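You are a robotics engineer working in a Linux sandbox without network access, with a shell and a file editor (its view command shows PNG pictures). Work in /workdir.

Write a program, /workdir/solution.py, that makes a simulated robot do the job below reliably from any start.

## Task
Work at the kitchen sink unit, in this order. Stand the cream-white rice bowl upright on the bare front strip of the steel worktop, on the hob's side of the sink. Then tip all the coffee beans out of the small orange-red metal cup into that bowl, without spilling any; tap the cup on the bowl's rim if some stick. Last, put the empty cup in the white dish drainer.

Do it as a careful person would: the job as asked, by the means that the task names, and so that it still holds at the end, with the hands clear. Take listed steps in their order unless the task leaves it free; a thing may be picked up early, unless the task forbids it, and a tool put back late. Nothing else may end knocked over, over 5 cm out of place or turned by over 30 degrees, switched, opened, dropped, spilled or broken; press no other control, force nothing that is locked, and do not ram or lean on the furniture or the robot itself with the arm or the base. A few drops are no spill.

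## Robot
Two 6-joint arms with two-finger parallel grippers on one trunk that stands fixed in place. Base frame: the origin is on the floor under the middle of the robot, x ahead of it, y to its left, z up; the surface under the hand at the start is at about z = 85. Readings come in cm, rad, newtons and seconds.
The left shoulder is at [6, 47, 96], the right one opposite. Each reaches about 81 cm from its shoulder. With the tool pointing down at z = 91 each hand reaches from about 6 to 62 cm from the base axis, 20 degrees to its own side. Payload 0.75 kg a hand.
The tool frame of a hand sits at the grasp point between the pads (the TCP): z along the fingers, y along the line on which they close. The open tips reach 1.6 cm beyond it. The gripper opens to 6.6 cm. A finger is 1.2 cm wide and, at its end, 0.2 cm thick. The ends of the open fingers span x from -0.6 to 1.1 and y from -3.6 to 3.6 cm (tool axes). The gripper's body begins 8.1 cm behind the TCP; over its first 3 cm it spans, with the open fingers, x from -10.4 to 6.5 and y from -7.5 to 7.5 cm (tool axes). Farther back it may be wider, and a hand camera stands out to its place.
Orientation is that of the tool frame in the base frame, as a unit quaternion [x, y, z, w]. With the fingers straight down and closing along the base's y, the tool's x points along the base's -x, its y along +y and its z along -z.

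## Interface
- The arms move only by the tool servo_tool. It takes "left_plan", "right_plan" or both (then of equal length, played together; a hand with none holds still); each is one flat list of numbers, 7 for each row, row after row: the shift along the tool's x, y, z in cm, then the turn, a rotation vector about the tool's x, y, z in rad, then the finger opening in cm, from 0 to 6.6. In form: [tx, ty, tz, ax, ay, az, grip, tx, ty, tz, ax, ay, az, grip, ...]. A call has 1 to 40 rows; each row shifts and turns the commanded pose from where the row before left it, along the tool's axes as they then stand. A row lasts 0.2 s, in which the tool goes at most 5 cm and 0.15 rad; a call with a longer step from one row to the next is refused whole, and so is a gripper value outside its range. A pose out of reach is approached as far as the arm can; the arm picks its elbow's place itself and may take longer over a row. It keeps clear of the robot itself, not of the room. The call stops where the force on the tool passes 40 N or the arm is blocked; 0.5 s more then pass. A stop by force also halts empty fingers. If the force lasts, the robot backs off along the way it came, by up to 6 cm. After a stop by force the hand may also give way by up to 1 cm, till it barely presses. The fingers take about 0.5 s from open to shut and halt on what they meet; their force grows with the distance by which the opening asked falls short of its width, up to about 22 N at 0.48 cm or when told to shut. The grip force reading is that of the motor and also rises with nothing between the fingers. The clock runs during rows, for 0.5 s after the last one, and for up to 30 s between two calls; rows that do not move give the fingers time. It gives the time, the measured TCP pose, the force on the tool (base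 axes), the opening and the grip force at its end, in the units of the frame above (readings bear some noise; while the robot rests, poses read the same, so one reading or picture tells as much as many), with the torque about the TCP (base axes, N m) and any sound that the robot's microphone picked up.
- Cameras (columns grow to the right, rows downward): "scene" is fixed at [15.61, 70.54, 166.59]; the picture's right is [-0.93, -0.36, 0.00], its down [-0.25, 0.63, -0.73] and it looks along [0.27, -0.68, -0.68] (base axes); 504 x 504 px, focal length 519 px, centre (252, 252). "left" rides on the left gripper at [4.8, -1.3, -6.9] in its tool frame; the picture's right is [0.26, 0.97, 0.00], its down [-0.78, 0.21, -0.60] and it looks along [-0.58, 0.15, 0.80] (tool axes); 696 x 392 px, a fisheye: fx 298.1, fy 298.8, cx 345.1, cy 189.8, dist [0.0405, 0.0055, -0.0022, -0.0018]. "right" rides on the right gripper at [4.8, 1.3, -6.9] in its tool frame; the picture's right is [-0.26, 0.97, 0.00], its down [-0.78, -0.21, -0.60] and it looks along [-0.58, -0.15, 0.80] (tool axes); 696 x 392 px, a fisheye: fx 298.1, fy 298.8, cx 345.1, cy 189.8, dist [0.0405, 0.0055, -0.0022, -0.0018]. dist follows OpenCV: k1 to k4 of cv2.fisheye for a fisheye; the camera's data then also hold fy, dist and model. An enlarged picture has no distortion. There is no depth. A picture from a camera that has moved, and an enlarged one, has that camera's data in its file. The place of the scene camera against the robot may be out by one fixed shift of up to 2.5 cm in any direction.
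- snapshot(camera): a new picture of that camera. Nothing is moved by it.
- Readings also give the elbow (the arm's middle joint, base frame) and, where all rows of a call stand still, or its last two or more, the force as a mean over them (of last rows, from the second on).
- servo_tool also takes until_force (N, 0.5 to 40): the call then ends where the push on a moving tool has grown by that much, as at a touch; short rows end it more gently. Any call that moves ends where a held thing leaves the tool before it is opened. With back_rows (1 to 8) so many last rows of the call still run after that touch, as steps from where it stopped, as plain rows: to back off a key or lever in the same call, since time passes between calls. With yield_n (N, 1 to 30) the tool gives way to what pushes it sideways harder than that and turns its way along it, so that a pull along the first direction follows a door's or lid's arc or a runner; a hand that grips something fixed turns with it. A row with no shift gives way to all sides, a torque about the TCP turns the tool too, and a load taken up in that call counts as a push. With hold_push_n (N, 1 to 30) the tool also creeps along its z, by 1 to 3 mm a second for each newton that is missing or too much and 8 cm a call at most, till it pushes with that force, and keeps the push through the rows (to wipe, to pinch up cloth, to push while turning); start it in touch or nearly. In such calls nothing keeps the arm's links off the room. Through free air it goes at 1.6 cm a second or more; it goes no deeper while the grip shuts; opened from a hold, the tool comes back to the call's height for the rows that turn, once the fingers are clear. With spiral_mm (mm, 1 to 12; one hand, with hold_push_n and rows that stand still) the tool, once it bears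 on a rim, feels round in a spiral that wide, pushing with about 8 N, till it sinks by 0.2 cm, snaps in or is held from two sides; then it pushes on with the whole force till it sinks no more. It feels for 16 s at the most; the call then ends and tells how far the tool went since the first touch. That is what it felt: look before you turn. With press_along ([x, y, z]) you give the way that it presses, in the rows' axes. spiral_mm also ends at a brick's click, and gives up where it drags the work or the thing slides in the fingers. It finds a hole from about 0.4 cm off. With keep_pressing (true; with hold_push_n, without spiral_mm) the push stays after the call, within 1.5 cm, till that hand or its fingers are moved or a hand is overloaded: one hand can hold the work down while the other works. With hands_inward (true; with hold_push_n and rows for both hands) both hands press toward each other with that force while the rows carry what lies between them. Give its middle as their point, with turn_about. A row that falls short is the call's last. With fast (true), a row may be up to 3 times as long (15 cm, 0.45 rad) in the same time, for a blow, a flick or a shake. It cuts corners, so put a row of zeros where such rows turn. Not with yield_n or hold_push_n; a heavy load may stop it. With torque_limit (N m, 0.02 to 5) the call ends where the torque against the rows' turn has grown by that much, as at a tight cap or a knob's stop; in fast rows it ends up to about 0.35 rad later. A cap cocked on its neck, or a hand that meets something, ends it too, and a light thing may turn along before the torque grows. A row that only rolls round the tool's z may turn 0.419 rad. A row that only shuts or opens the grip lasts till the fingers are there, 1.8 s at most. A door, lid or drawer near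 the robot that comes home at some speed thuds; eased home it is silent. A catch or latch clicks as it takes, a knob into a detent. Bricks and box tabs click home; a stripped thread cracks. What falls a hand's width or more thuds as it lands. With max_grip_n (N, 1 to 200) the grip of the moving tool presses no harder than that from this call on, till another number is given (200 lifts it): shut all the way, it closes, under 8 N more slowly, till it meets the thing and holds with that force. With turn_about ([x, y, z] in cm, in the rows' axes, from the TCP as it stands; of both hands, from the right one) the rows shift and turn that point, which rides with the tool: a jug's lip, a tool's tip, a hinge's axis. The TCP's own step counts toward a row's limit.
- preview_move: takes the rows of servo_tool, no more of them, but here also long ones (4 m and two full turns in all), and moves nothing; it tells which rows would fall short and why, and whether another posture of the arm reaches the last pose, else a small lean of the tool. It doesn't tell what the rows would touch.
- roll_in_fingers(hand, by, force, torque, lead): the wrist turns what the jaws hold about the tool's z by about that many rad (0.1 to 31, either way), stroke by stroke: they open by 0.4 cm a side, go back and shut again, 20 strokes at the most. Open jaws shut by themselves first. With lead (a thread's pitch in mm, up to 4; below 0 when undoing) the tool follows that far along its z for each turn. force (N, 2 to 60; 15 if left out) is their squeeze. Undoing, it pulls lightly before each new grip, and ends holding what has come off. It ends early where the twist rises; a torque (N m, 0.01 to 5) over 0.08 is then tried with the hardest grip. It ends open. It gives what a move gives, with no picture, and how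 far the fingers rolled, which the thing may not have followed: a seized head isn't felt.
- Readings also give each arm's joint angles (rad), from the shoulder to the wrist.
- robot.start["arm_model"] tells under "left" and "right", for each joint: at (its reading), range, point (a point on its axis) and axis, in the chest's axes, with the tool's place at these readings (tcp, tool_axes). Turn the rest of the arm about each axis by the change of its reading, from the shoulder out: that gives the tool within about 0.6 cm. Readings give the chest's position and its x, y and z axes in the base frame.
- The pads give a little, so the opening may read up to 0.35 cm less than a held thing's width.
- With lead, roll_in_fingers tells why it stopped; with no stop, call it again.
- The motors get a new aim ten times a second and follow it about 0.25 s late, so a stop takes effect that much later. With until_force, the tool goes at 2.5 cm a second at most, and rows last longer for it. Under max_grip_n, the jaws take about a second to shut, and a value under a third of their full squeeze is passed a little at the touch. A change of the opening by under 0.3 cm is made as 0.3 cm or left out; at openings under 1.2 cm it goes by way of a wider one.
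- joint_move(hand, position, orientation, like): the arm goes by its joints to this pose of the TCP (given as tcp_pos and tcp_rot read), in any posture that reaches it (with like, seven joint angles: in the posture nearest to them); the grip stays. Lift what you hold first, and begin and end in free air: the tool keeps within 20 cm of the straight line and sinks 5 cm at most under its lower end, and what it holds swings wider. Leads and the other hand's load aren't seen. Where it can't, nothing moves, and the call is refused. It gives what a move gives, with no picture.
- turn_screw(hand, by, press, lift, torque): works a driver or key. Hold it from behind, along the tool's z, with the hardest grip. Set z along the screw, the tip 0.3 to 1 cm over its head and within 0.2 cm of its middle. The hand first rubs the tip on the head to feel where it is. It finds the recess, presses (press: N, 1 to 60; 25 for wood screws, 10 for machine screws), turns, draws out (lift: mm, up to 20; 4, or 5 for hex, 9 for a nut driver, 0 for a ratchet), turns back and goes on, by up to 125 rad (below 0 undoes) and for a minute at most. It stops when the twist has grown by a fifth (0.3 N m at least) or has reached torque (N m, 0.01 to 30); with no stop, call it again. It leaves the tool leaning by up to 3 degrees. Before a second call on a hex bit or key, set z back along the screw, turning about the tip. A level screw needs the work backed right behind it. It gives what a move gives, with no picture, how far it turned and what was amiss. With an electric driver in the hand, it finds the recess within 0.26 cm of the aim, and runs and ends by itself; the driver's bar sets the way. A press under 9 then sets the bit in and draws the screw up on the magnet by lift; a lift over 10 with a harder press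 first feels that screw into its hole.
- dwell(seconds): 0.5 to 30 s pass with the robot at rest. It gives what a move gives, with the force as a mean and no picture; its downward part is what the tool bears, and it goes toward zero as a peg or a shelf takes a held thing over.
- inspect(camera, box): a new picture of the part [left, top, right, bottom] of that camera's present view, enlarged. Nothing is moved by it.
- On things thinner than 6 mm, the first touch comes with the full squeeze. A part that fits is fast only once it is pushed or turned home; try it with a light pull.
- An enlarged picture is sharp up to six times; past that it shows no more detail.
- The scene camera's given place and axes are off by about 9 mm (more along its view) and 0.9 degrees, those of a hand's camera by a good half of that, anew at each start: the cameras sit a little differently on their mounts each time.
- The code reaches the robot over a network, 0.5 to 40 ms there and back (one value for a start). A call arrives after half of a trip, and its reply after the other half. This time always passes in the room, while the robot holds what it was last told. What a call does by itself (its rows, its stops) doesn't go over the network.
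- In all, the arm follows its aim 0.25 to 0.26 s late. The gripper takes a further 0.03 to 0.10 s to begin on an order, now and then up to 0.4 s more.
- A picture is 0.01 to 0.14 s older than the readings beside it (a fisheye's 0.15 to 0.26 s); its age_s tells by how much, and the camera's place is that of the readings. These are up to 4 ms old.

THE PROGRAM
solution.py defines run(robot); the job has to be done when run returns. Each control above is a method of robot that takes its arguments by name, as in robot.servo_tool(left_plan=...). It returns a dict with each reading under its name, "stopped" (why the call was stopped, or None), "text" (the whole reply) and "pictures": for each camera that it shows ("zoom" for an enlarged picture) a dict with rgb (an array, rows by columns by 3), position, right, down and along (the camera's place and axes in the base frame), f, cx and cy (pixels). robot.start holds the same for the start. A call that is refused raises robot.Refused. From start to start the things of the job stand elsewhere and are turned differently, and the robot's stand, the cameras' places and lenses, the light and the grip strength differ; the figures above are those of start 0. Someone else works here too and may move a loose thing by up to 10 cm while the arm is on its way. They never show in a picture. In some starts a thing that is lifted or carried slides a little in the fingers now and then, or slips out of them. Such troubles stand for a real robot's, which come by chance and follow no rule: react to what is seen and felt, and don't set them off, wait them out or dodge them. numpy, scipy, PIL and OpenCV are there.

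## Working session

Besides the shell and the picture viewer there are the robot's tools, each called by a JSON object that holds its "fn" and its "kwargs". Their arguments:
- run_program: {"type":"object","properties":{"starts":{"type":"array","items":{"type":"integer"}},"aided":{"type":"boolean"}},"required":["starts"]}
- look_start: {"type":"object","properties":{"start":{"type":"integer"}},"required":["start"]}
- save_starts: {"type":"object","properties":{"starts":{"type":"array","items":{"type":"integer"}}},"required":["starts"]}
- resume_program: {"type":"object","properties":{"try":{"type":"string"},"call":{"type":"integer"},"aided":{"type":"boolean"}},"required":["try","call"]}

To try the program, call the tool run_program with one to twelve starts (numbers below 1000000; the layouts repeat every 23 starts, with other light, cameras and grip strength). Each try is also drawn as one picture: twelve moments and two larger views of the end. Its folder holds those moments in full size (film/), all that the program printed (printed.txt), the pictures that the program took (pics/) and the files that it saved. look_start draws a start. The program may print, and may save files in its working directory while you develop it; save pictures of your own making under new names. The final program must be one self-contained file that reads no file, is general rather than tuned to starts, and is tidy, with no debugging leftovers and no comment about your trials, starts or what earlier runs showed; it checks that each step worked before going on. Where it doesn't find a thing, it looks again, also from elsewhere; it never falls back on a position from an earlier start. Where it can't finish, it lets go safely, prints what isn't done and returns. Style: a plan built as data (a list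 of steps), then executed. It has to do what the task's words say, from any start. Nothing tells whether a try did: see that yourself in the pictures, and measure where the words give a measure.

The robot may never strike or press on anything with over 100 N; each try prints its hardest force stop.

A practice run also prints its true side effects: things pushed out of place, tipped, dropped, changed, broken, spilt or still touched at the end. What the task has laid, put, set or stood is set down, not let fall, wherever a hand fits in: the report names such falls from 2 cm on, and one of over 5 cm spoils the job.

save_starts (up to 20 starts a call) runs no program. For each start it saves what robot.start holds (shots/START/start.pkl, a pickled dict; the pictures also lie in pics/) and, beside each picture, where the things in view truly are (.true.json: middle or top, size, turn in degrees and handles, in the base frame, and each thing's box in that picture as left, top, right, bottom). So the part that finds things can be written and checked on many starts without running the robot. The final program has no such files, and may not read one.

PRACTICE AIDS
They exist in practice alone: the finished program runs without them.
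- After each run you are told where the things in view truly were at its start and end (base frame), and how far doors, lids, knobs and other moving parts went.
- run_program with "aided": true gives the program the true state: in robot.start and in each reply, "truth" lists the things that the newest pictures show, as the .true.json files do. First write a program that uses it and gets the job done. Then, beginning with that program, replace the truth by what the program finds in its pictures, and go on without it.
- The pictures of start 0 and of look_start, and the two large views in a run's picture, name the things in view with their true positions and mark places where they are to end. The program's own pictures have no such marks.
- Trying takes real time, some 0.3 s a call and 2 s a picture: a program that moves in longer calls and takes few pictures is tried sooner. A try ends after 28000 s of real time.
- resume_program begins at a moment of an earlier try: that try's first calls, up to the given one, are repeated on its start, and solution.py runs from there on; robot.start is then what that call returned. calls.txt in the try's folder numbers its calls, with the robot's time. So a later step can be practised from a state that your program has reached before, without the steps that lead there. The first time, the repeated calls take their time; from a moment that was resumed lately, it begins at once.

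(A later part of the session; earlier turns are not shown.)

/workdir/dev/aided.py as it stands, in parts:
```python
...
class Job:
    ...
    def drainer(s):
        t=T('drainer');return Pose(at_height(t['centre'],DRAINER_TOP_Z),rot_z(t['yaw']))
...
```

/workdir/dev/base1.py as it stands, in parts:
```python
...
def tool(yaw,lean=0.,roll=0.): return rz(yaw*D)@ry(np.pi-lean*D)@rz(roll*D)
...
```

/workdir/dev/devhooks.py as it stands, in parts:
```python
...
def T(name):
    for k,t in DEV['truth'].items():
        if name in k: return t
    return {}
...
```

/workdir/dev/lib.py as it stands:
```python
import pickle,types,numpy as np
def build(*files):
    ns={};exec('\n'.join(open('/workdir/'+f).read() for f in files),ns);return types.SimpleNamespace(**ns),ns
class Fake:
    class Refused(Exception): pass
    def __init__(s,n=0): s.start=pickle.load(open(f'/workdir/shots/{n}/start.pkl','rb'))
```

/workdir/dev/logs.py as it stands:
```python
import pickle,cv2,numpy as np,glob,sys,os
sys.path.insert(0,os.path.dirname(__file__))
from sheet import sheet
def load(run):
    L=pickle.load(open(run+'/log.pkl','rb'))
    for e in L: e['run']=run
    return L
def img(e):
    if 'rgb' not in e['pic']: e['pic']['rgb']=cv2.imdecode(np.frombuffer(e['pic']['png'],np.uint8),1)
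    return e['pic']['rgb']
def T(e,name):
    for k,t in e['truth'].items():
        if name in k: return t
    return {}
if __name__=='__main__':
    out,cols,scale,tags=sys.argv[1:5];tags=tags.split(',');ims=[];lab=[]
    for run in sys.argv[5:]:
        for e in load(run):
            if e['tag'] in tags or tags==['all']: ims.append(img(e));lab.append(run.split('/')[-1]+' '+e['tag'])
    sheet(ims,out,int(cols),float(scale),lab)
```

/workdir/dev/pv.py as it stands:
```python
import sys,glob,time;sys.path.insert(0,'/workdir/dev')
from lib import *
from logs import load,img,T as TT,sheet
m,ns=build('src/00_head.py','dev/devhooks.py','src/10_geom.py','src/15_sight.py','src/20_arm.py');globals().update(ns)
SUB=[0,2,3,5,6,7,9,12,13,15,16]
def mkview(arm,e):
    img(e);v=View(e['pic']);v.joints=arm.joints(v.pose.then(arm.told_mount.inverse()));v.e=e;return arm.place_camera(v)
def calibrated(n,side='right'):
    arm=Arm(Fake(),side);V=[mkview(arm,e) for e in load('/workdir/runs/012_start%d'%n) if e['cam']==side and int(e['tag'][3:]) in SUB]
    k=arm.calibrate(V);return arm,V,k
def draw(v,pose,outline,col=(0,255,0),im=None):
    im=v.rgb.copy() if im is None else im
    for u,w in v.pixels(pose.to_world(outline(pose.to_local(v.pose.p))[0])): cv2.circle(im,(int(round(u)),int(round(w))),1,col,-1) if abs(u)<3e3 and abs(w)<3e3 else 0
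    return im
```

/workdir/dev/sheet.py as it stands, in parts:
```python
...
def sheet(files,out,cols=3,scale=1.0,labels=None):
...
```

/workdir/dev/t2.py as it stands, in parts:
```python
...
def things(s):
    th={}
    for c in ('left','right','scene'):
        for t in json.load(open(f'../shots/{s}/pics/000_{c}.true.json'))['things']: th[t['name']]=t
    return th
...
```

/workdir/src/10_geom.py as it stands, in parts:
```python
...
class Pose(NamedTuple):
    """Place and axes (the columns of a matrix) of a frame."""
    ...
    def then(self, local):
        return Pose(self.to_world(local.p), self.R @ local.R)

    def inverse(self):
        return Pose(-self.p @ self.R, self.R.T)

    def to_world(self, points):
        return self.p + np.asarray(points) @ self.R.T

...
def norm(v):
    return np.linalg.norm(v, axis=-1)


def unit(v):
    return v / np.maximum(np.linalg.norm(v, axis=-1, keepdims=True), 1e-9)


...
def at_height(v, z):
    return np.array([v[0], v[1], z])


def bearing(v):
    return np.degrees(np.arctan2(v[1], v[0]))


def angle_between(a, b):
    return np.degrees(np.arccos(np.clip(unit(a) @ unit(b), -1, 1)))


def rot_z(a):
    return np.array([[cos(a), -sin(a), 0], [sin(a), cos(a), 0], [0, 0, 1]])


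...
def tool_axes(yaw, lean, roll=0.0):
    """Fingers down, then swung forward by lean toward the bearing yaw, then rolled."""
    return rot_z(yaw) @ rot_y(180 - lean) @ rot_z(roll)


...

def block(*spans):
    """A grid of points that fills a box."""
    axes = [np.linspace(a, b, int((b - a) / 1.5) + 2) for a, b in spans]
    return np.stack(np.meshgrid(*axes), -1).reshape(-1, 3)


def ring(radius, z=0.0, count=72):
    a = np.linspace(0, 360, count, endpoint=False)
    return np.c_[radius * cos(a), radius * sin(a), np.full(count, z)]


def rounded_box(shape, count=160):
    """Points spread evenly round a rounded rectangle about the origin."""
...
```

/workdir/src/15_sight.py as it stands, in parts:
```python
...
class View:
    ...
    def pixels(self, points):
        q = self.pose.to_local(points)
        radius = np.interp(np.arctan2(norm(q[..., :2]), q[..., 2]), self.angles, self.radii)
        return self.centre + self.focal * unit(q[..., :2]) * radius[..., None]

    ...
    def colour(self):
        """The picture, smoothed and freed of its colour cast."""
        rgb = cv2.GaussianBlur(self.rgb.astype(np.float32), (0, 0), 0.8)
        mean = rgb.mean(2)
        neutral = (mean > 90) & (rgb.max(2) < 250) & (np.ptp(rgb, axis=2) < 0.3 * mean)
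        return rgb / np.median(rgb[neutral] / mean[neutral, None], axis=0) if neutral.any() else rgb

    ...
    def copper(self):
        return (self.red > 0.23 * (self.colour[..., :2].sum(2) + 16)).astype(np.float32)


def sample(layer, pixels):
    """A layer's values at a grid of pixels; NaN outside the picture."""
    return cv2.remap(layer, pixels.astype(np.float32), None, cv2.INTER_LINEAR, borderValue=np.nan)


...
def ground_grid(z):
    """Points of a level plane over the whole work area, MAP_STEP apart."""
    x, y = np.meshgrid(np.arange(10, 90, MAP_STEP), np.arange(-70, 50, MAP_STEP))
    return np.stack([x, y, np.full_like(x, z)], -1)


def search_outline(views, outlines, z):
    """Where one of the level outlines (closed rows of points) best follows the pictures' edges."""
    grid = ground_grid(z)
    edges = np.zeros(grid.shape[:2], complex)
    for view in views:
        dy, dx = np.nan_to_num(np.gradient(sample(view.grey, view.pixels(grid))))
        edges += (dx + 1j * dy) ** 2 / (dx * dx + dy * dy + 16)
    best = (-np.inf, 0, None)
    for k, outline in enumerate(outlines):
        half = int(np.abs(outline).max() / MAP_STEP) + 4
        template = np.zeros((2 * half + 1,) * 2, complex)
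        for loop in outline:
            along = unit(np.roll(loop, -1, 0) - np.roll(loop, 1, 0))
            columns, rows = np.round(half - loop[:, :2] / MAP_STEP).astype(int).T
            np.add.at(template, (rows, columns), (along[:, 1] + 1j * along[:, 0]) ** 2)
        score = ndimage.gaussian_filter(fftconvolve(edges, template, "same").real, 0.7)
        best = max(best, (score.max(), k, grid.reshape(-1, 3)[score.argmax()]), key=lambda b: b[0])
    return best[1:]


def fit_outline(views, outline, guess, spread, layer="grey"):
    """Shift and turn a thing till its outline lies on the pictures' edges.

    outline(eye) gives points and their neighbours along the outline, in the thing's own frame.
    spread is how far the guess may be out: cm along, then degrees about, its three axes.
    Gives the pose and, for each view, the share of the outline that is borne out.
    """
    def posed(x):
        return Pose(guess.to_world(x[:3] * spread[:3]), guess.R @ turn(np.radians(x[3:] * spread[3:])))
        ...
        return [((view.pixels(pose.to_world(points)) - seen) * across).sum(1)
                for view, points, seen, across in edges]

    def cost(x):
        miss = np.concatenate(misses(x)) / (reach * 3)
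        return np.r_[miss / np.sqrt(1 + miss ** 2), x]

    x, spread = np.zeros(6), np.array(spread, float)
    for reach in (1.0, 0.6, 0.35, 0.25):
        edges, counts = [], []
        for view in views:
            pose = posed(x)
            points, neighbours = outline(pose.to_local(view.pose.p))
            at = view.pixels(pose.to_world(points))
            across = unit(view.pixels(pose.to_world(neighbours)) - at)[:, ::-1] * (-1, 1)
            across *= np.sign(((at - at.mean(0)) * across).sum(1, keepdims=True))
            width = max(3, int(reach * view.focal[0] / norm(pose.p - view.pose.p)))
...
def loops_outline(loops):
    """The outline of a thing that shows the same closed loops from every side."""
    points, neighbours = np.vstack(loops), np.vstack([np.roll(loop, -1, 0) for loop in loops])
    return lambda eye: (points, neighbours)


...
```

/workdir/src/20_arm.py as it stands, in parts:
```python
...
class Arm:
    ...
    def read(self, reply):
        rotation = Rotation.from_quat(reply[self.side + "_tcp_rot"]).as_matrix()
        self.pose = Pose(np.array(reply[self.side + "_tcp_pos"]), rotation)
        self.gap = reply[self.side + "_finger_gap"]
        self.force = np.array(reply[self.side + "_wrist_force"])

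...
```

View /tmp/a.png

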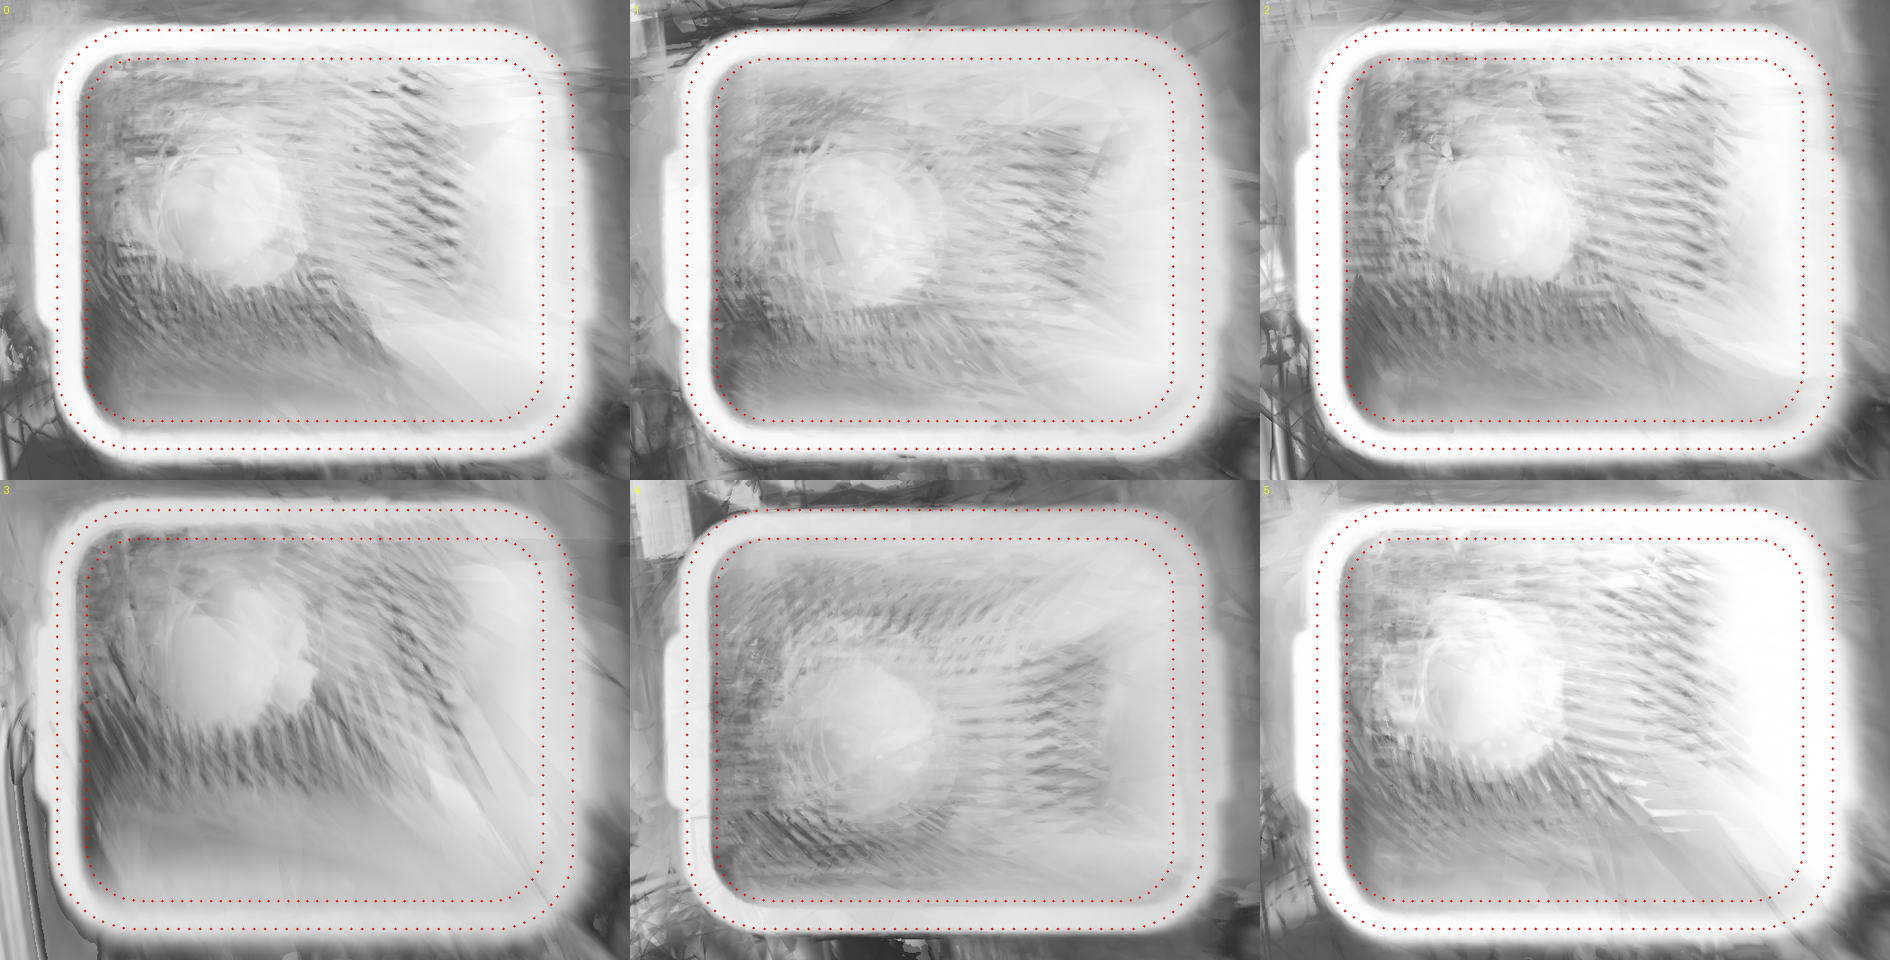

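```bash
cd /workdir && cat > src/00_head.py <<'E'
"""Stand the rice bowl on the worktop, pour the coffee beans into it, put the cup in the drainer.

The job is the list PLAN at the end of this file. Lengths are in cm and angles in degrees unless
noted; places are in the robot's base frame. A vessel's frame lies at the middle of its mouth.
"""
import itertools
from functools import cached_property
from typing import Callable, NamedTuple

import cv2
import numpy as np
from scipy import ndimage
from scipy.optimize import least_squares
from scipy.signal import fftconvolve
from scipy.spatial.transform import Rotation

# Sizes of the kitchen's things.
WORKTOP_Z = 85.0
CUP_HEIGHT, CUP_RIM_R, CUP_FOOT_R = 5.1, 2.92, 2.28
BOWL_HEIGHT, BOWL_RIM_R, BOWL_FOOT_R = 5.9, 5.75, 2.6
BOWL_WALL_LEAN = 23.0
DRAINER_TOP_Z, DRAINER_FLOOR_Z = 94.6, 86.1
DRAINER_OUTSIDE = (17.7, 14.55, 5.8)    # half length, half width, corner radius
DRAINER_INSIDE = (15.6, 12.6, 4.0)
DRAINER_TAB = (1.05, 5.8)               # overhang and half width of the tab at either end
HOB_TOP_Z, HOB_RING_R = 86.6, 11.3
STRIP_FROM_HOB = (-25.0, 2.8)           # from the middle of the hob's ring to that of the strip

MAP_STEP = 0.25
OPEN = 6.6
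UP = np.array([0.0, 0.0, 1.0])


class Trouble(Exception):
    """A step did not work out; the message says what was seen or felt."""


E
python3 - <<'E'
s=open('/workdir/src/15_sight.py').read()
i=s.index('def search_outline');j=s.index('def fit_outline')
s=s[:i]+'''def search_loops(views, loops, heights, yaws=(0,)):
    """The level pose at which closed rows of points best follow the pictures' edges."""
    half = int(norm(np.vstack(loops)).max() / MAP_STEP) + 2
    options = []
    for z in heights:
        grid = ground_grid(z)
        edges = np.zeros(grid.shape[:2], complex)
        for view in views:
            dy, dx = np.nan_to_num(np.gradient(sample(view.grey, view.pixels(grid))))
            edges += (dx + 1j * dy) ** 2 / (dx * dx + dy * dy + 16)
        for yaw in yaws:
            template = np.zeros((2 * half + 1,) * 2, complex)
            for loop in (loop @ rot_z(yaw).T for loop in loops):
                along = unit(np.roll(loop, -1, 0) - np.roll(loop, 1, 0))
                columns, rows = np.round(half - loop[:, :2] / MAP_STEP).astype(int).T
                np.add.at(template, (rows, columns), (along[:, 1] + 1j * along[:, 0]) ** 2)
            score = ndimage.gaussian_filter(fftconvolve(edges, template, "same").real, 0.7)
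            options.append((score.max(), Pose(grid.reshape(-1, 3)[score.argmax()], rot_z(yaw))))
    return best_of(options)


def search_cup(views):
    """The upright pose at which the pictures' copper patches overlap the most."""
    grid = ground_grid(WORKTOP_Z + 3)
    votes = sum(np.nan_to_num(sample(view.copper, view.pixels(grid))) for view in views)
    votes = ndimage.gaussian_filter(votes, 2 / MAP_STEP)
    return Pose(grid.reshape(-1, 3)[votes.argmax()] + 2.3 * UP, np.eye(3))


'''+s[j:]
s=s.replace('''        return (self.red > 0.23 * (self.colour[..., :2].sum(2) + 16)).astype(np.float32)
''','''        """1 within the hull of each copper-coloured patch, else 0."""
        mask = (self.red > 0.23 * (self.colour[..., :2].sum(2) + 16)).astype(np.uint8)
        mask = cv2.morphologyEx(mask, cv2.MORPH_CLOSE, np.ones((7, 7)))
        for patch in cv2.findContours(mask, cv2.RETR_EXTERNAL, cv2.CHAIN_APPROX_SIMPLE)[0]:
            cv2.fillConvexPoly(mask, cv2.convexHull(patch), 1)
        return mask.astype(np.float32)
''')
s=s.replace("for reach in (1.0, 0.6, 0.35, 0.25):","for reach in (2.0, 1.4, 1.0, 0.6, 0.35, 0.25)[0 if spread.min() < 0 or spread[0] > 1 else 2:]:")
s+='''

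def drainer_loops():
    outside = rounded_box(DRAINER_OUTSIDE)
    outside[:, 0] += np.sign(outside[:, 0]) * DRAINER_TAB[0] * (np.abs(outside[:, 1]) < DRAINER_TAB[1])
    return [outside, rounded_box(DRAINER_INSIDE)]
'''
open('/workdir/src/15_sight.py','w').write(s)
s=open('/workdir/src/10_geom.py').read()
s=s.replace('''def block(''','''def best_of(options):
    """Of (merit, choice) pairs the choice with the highest merit; None if there are none."""
    return max(options, key=lambda option: option[0], default=(0, None))[1]


def block(''')
open('/workdir/src/10_geom.py','w').write(s)
E
cat > dev/t8.py <<'E'
from pv import *
ims=[];BO=loops_outline([ring(BOWL_RIM_R)]);DL=drainer_loops()
for n,side in [(24,'right'),(26,'right'),(27,'right'),(28,'right'),(29,'right'),(30,'right'),(31,'right'),(32,'right'),(33,'right'),(36,'left')]:
    arm,V,k=calibrated(n,side);e=V[0].e
    dr,sd=fit_outline(V,loops_outline(DL),search_loops(V,DL,[94.6],range(-90,90,3)),(1,1,1,1,1,3))
    bw,sb=fit_outline(V,BO,search_loops(V,[ring(BOWL_RIM_R,count=120)],[91,92]),(1,1,1,3,3,.01))
    cp,sc=fit_outline(V,cup_outline,search_cup(V),(2,2,.5,4,4,.01),'red')
    B=np.array(TT(e,'rice bowl')['centre']);w=bearing(B-arm.shoulder)-bearing(bw.p-arm.shoulder)
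    fix=lambda p:(p-arm.shoulder)@rot_z(w).T+arm.shoulder
    eb=lambda P,e:fix(P.to_world([0,0,-2.95]))-TT(e,'rice bowl')['centre']
    ec=lambda P,e:fix(P.to_world([0,0,-2.55]))-TT(e,'bean cup')['centre']
    tl=lambda P:'%.0f'%angle_between(P.R[:,2],UP)
    print(n,side,'SURVEY dr',fix(dr.p)-at_height(TT(e,'drainer')['centre'],94.6),'%.2f'%sd.max(),'bowl',eb(bw,e),'cup',ec(cp,e),tl(cp),TT(e,'bean cup')['tilt'],'%.2f'%sc.max())
    W={e['tag']:mkview(arm,e) for e in load('runs/011_start%d'%n) if e['cam']==side}
    for tag in ('bowl_top','bowl_pre','bowl_set','bowl_side'):
        if tag not in W: continue
        v=W[tag];P,s=fit_outline([v],BO,search_loops([v],[ring(BOWL_RIM_R,count=120)],[91,92]),(1,1,.7,2,2,.01));print('   ',tag,eb(P,v.e),tl(P),s,end='')
    print()
    top=W['cup_top'];P0,s=fit_outline([top],cup_outline,search_cup([top]),(2,2,.5,4,4,.01),'red');print('    cup_top',ec(P0,top.e),tl(P0),s,end='')
    v=W['cup_pre8']
    for vs in([v],[top,v]):
        P,s=fit_outline(vs,cup_outline,P0,(.6,.6,.6,4,4,.01),'red');print('   pre8/%d'%len(vs),ec(P,v.e),tl(P),s,end='')
    print();ims.append(draw(v,P,cup_outline))
    held=Pose(tool_axes(0,55).T@UP*1.8,tool_axes(0,55).T);print('    ',end='')
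    for tag in('cup_lift','bowl_side','pour90','pour180','poured','upright'):
        if tag not in W: continue
        v=W[tag];tool=v.pose.then(arm.mount.inverse());P,s=fit_outline([v],cup_outline,tool.then(held),(1.1,.4,1.1,4,10,.01),'red');held=tool.inverse().then(P)
        print(tag[-6:],ec(P,v.e).round(1),tl(P),TT(v.e,'bean cup')['tilt'],s,end=' ')
        if tag in('cup_lift','poured'): ims.append(draw(v,P,cup_outline))
    print('held',held.p)
sheet(ims[:24],'/tmp/a.png',6,.45)
E
python3 dev/t8.py
```

```text
24 right SURVEY dr [-0.09  0.14  0.23] 0.81 bowl [-0.07 -0.    0.37] cup [-0.03 -0.22  0.34] 6 5 0.96
    bowl_top [0.06 0.05 0.24] 3 [0.96]    bowl_pre [0.11 0.09 0.18] 3 [0.93]    bowl_set [ 0.25 -0.19  0.06] 1 [0.79]    bowl_side [ 0.35 -0.42  0.06] 0 [0.97]
    cup_top [ 0.11 -0.12  0.69] 1 [1.]   pre8/1 [-0.23 -0.24  0.45] 7 [0.96]   pre8/2 [-0.15 -0.2   0.42] 6 [0.89 0.95]
    p_lift [-0.1 -0.1  0.3] 6 5 [0.8] l_side [-0.  -0.1  0.3] 33 33 [0.81] pour90 [ 0.2 -0.1  0.4] 63 64 [0.79] our180 [ 0.2 -0.1  0.3] 76 75 [0.87] poured [ 0.1 -0.1  0.3] 137 137 [0.85] pright [ 0.1 -0.   0.2] 4 3 [0.8] held [-2.57 -0.06  0.83]
26 right SURVEY dr [-0.19 -0.04 -0.29] 0.86 bowl [-0.23 -0.15 -0.13] cup [-0.21 -0.15 -0.07] 1 0 1.00
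    bowl_top [-0.26 -0.22 -0.08] 2 [0.96]    bowl_pre [-10.99  23.99  -0.66] 2 [0.56]    bowl_set [-0.25 -0.18 -0.36] 1 [0.78]    bowl_side [-0.17 -0.44 -0.46] 0 [0.76]
    cup_top [-0.17 -0.08  0.24] 2 [1.]   pre8/1 [-0.42 -0.18 -0.08] 0 [0.76]   pre8/2 [-0.35 -0.13  0.18] 7 [1.   0.68]
    p_lift [-0.3 -0.2 -0. ] 1 1 [0.95] l_side [-0.3 -0.2 -0.2] 31 30 [0.83] pour90 [-0.3 -0.2 -0.1] 58 59 [0.74] our180 [-0.3 -0.2 -0.2] 68 68 [0.96] poured [-0.2 -0.1 -0.1] 132 132 [0.83] pright [-0.3 -0.2 -0.2] 3 2 [0.83] held [-1.17  0.02 -1.36]
27 right SURVEY dr [-0.63 -0.44  0.23] 0.80 bowl [-0.66 -0.53  0.37] cup [-0.64 -0.45  0.3 ] 1 0 0.98
    bowl_top [-0.41 -0.4   0.11] 3 [0.83]    bowl_pre [-0.73 -0.58  0.43] 2 [0.75]    bowl_set [-0.76 -0.48 -0.01] 1 [0.9]    bowl_side [-0.85 -0.35  0.27] 0 [0.76]
    cup_top [-0.63 -0.39  0.59] 1 [1.]   pre8/1 [-0.92 -0.48  0.26] 1 [0.69]   pre8/2 [-0.71 -0.48  0.28] 1 [0.9 0.7]
    p_lift [-0.9 -0.4  0.2] 2 2 [0.71] l_side [-1.  -0.4  0.4] 30 30 [0.72] pour90 [-1.1 -0.6  0.3] 61 60 [0.71] our180 [-0.9 -0.6  0.4] 68 67 [0.7] poured [-1.2 -0.5  0.3] 135 134 [0.73] pright [-1.1 -0.4  0.2] 7 7 [0.73] held [-0.07  0.08 -2.25]
28 right SURVEY dr [0.21 0.44 0.17] 0.70 bowl [0.3  0.32 0.24] cup [0.26 0.22 0.11] 6 6 0.97
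    bowl_top [0.22 0.26 0.33] 2 [1.]    bowl_pre [0.27 0.2  0.31] 2 [0.86]    bowl_set [0.38 0.19 0.01] 1 [0.85]    bowl_side [0.26 0.23 0.09] 1 [0.89]
    cup_top [0.46 0.3  0.45] 0 [1.]   pre8/1 [0.16 0.23 0.17] 6 [0.94]   pre8/2 [0.15 0.23 0.18] 7 [0.99 0.94]
    p_lift [ 0.4  0.4 -0. ] 7 6 [0.94] l_side [0.1 0.4 0.2] 37 36 [0.97] pour90 [0.3 0.2 0.3] 57 56 [0.83] our180 [0.4 0.3 0.3] 68 66 [0.96] poured [0.3 0.4 0.4] 131 129 [0.93] pright [0.2 0.3 0.2] 8 7 [0.88] held [-1.51 -0.07 -0.51]
29 right SURVEY dr [ 0.46  0.26 -0.29] 0.71 bowl [ 0.35  0.32 -0.08] cup [ 0.31  0.12 -0.1 ] 5 5 1.00
    bowl_top [0.27 0.21 0.03] 1 [0.94]    bowl_pre [ 0.5   0.36 -0.3 ] 3 [0.85]    bowl_set [ 0.47  0.19 -0.15] 0 [0.79]    bowl_side [ 0.44  0.02 -0.28] 1 [0.97]
    cup_top [0.5  0.13 0.15] 0 [1.]   pre8/1 [ 0.11  0.05 -0.09] 6 [0.94]   pre8/2 [ 0.25  0.08 -0.14] 6 [0.96 0.94]
    p_lift [ 0.3  0.2 -0.2] 6 6 [0.79] l_side [ 0.4  0.1 -0.1] 36 34 [0.91] pour90 [ 0.5  0.1 -0.1] 58 58 [0.89] our180 [ 0.5  0.1 -0.1] 75 73 [0.84] poured [ 0.5  0.1 -0. ] 135 134 [0.93] pright [ 0.4  0.2 -0.1] 12 11 [0.79] held [-2.58 -0.1  -0.41]
30 right SURVEY dr [-0.19 -0.05 -0.41] 0.84 bowl [-0.29 -0.19 -0.21] cup [-0.23 -0.11 -0.08] 7 6 1.00
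    bowl_top [-0.18 -0.09 -0.26] 2 [1.]    bowl_pre [-0.38 -0.13 -0.41] 2 [0.86]    bowl_set [-0.15 -0.2  -0.36] 1 [0.86]    bowl_side [-0.32 -0.28 -0.24] 1 [0.88]
    cup_top [-0.13 -0.16 -0.02] 4 [1.]   pre8/1 [-0.29 -0.15 -0.06] 7 [0.89]   pre8/2 [-0.25 -0.09 -0.08] 6 [1.   0.91]
    p_lift [-0.1 -0.1  0. ] 7 7 [0.86] l_side [-0.1 -0.1 -0.1] 36 36 [0.83] pour90 [-0.3 -0.  -0.1] 61 61 [0.93] our180 [-0.5 -0.2 -0.1] 71 72 [0.91] poured [-0.4 -0.2 -0.2] 136 136 [0.89] pright [-0.2 -0.1 -0. ] 7 7 [0.82] held [-1.19  0.05 -1.18]
31 right SURVEY dr [ 0.08  0.22 -0.14] 0.81 bowl [0.02 0.1  0.01] cup [ 0.03  0.02 -0.08] 7 5 0.89
    bowl_top [ 0.23  0.25 -0.07] 3 [0.97]    bowl_pre [ 0.04 -0.09  0.11] 2 [0.83]    bowl_set [ 0.14  0.   -0.22] 1 [0.82]    bowl_side [ 0.03  0.02 -0.15] 0 [0.92]
    cup_top [0.23 0.06 0.33] 1 [1.]   pre8/1 [-0.14  0.03 -0.01] 7 [0.96]   pre8/2 [-0.14  0.03  0.01] 7 [0.76 0.96]
    p_lift [ 0.1 -0.1  0. ] 8 6 [0.87] l_side [ 0.1 -0.  -0.1] 38 34 [0.91] pour90 [ 0.2 -0.  -0.1] 61 61 [0.82] our180 [ 0.1 -0.1 -0.1] 73 72 [0.85] poured [ 0.2 -0.1 -0.1] 137 134 [0.94] pright [ 0.2 -0.  -0.1] 4 3 [0.9] held [-2.44  0.03 -0.81]
32 right SURVEY dr [ 0.39  0.55 -0.07] 0.72 bowl [0.36 0.36 0.08] cup [ 0.4   0.18 -0.06] 7 6 0.95
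    bowl_top [ 0.63  0.46 -0.13] 3 [0.94]    bowl_pre [-10.45  26.01  -0.64] 2 [0.54]    bowl_set [ 0.64  0.14 -0.14] 1 [0.74]    bowl_side [ 0.49  0.08 -0.04] 1 [0.82]
    cup_top [0.49 0.13 0.18] 3 [0.99]   pre8/1 [ 0.11  0.11 -0.01] 6 [0.87]   pre8/2 [ 0.32  0.16 -0.03] 7 [1.   0.95]
    p_lift [0.3 0.2 0. ] 5 6 [0.78] l_side [0.4 0.3 0.1] 36 34 [0.85] pour90 [0.5 0.2 0.1] 60 58 [0.89] our180 [0.6 0.2 0.1] 74 71 [0.94] poured [ 0.5  0.3 -0. ] 133 132 [0.87] pright [0.5 0.3 0. ] 10 7 [0.88] held [-2.3  -0.07  0.08]
33 right SURVEY dr [-0.1   0.03 -0.35] 0.78 bowl [-0.14 -0.03 -0.19] cup [-0.14 -0.09  0.05] 2 0 0.98
    bowl_top [-0.28 -0.16 -0.12] 2 [0.99]    bowl_pre [-11.21  25.72  -0.75] 3 [0.49]    bowl_set [-0.11 -0.24 -0.34] 1 [0.75]    bowl_side [-0.06 -0.3  -0.35] 1 [0.89]
    cup_top [-0.11 -0.14  0.3 ] 1 [0.99]   pre8/1 [-0.39 -0.19  0.06] 0 [0.87]   pre8/2 [-0.22 -0.16  0.16] 4 [0.97 0.93]
    p_lift [-0.2 -0.2 -0. ] 3 3 [0.84] l_side [-0.1 -0.3 -0.1] 31 29 [0.89] pour90 [ 0.  -0.2 -0.1] 59 61 [0.66] our180 [ 0.  -0.2 -0.1] 72 70 [0.93] poured [-0.1 -0.1 -0. ] 135 133 [0.94] pright [-0.1 -0.2 -0.2] 4 1 [0.95] held [-1.97 -0.13 -0.64]
36 left SURVEY dr [ 0.28 -0.4   0.17] 0.74 bowl [ 0.19 -0.07  0.36] cup [0.61 0.23 0.72] 6 5 0.81
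    bowl_top [0.13 0.01 0.43] 0 [0.9]    bowl_pre [ 0.48 -0.04  0.2 ] 2 [0.86]    bowl_set [ 0.21 -0.05  0.6 ] 1 [0.85]
    cup_top [0.45 0.   0.49] 4 [1.]   pre8/1 [0.07 0.04 0.36] 6 [0.99]   pre8/2 [0.26 0.17 0.26] 6 [0.85 0.88]
    p_lift [0.2 0.2 0.2] 5 3 [0.83] held [-2.1  -0.12  0.22]
```

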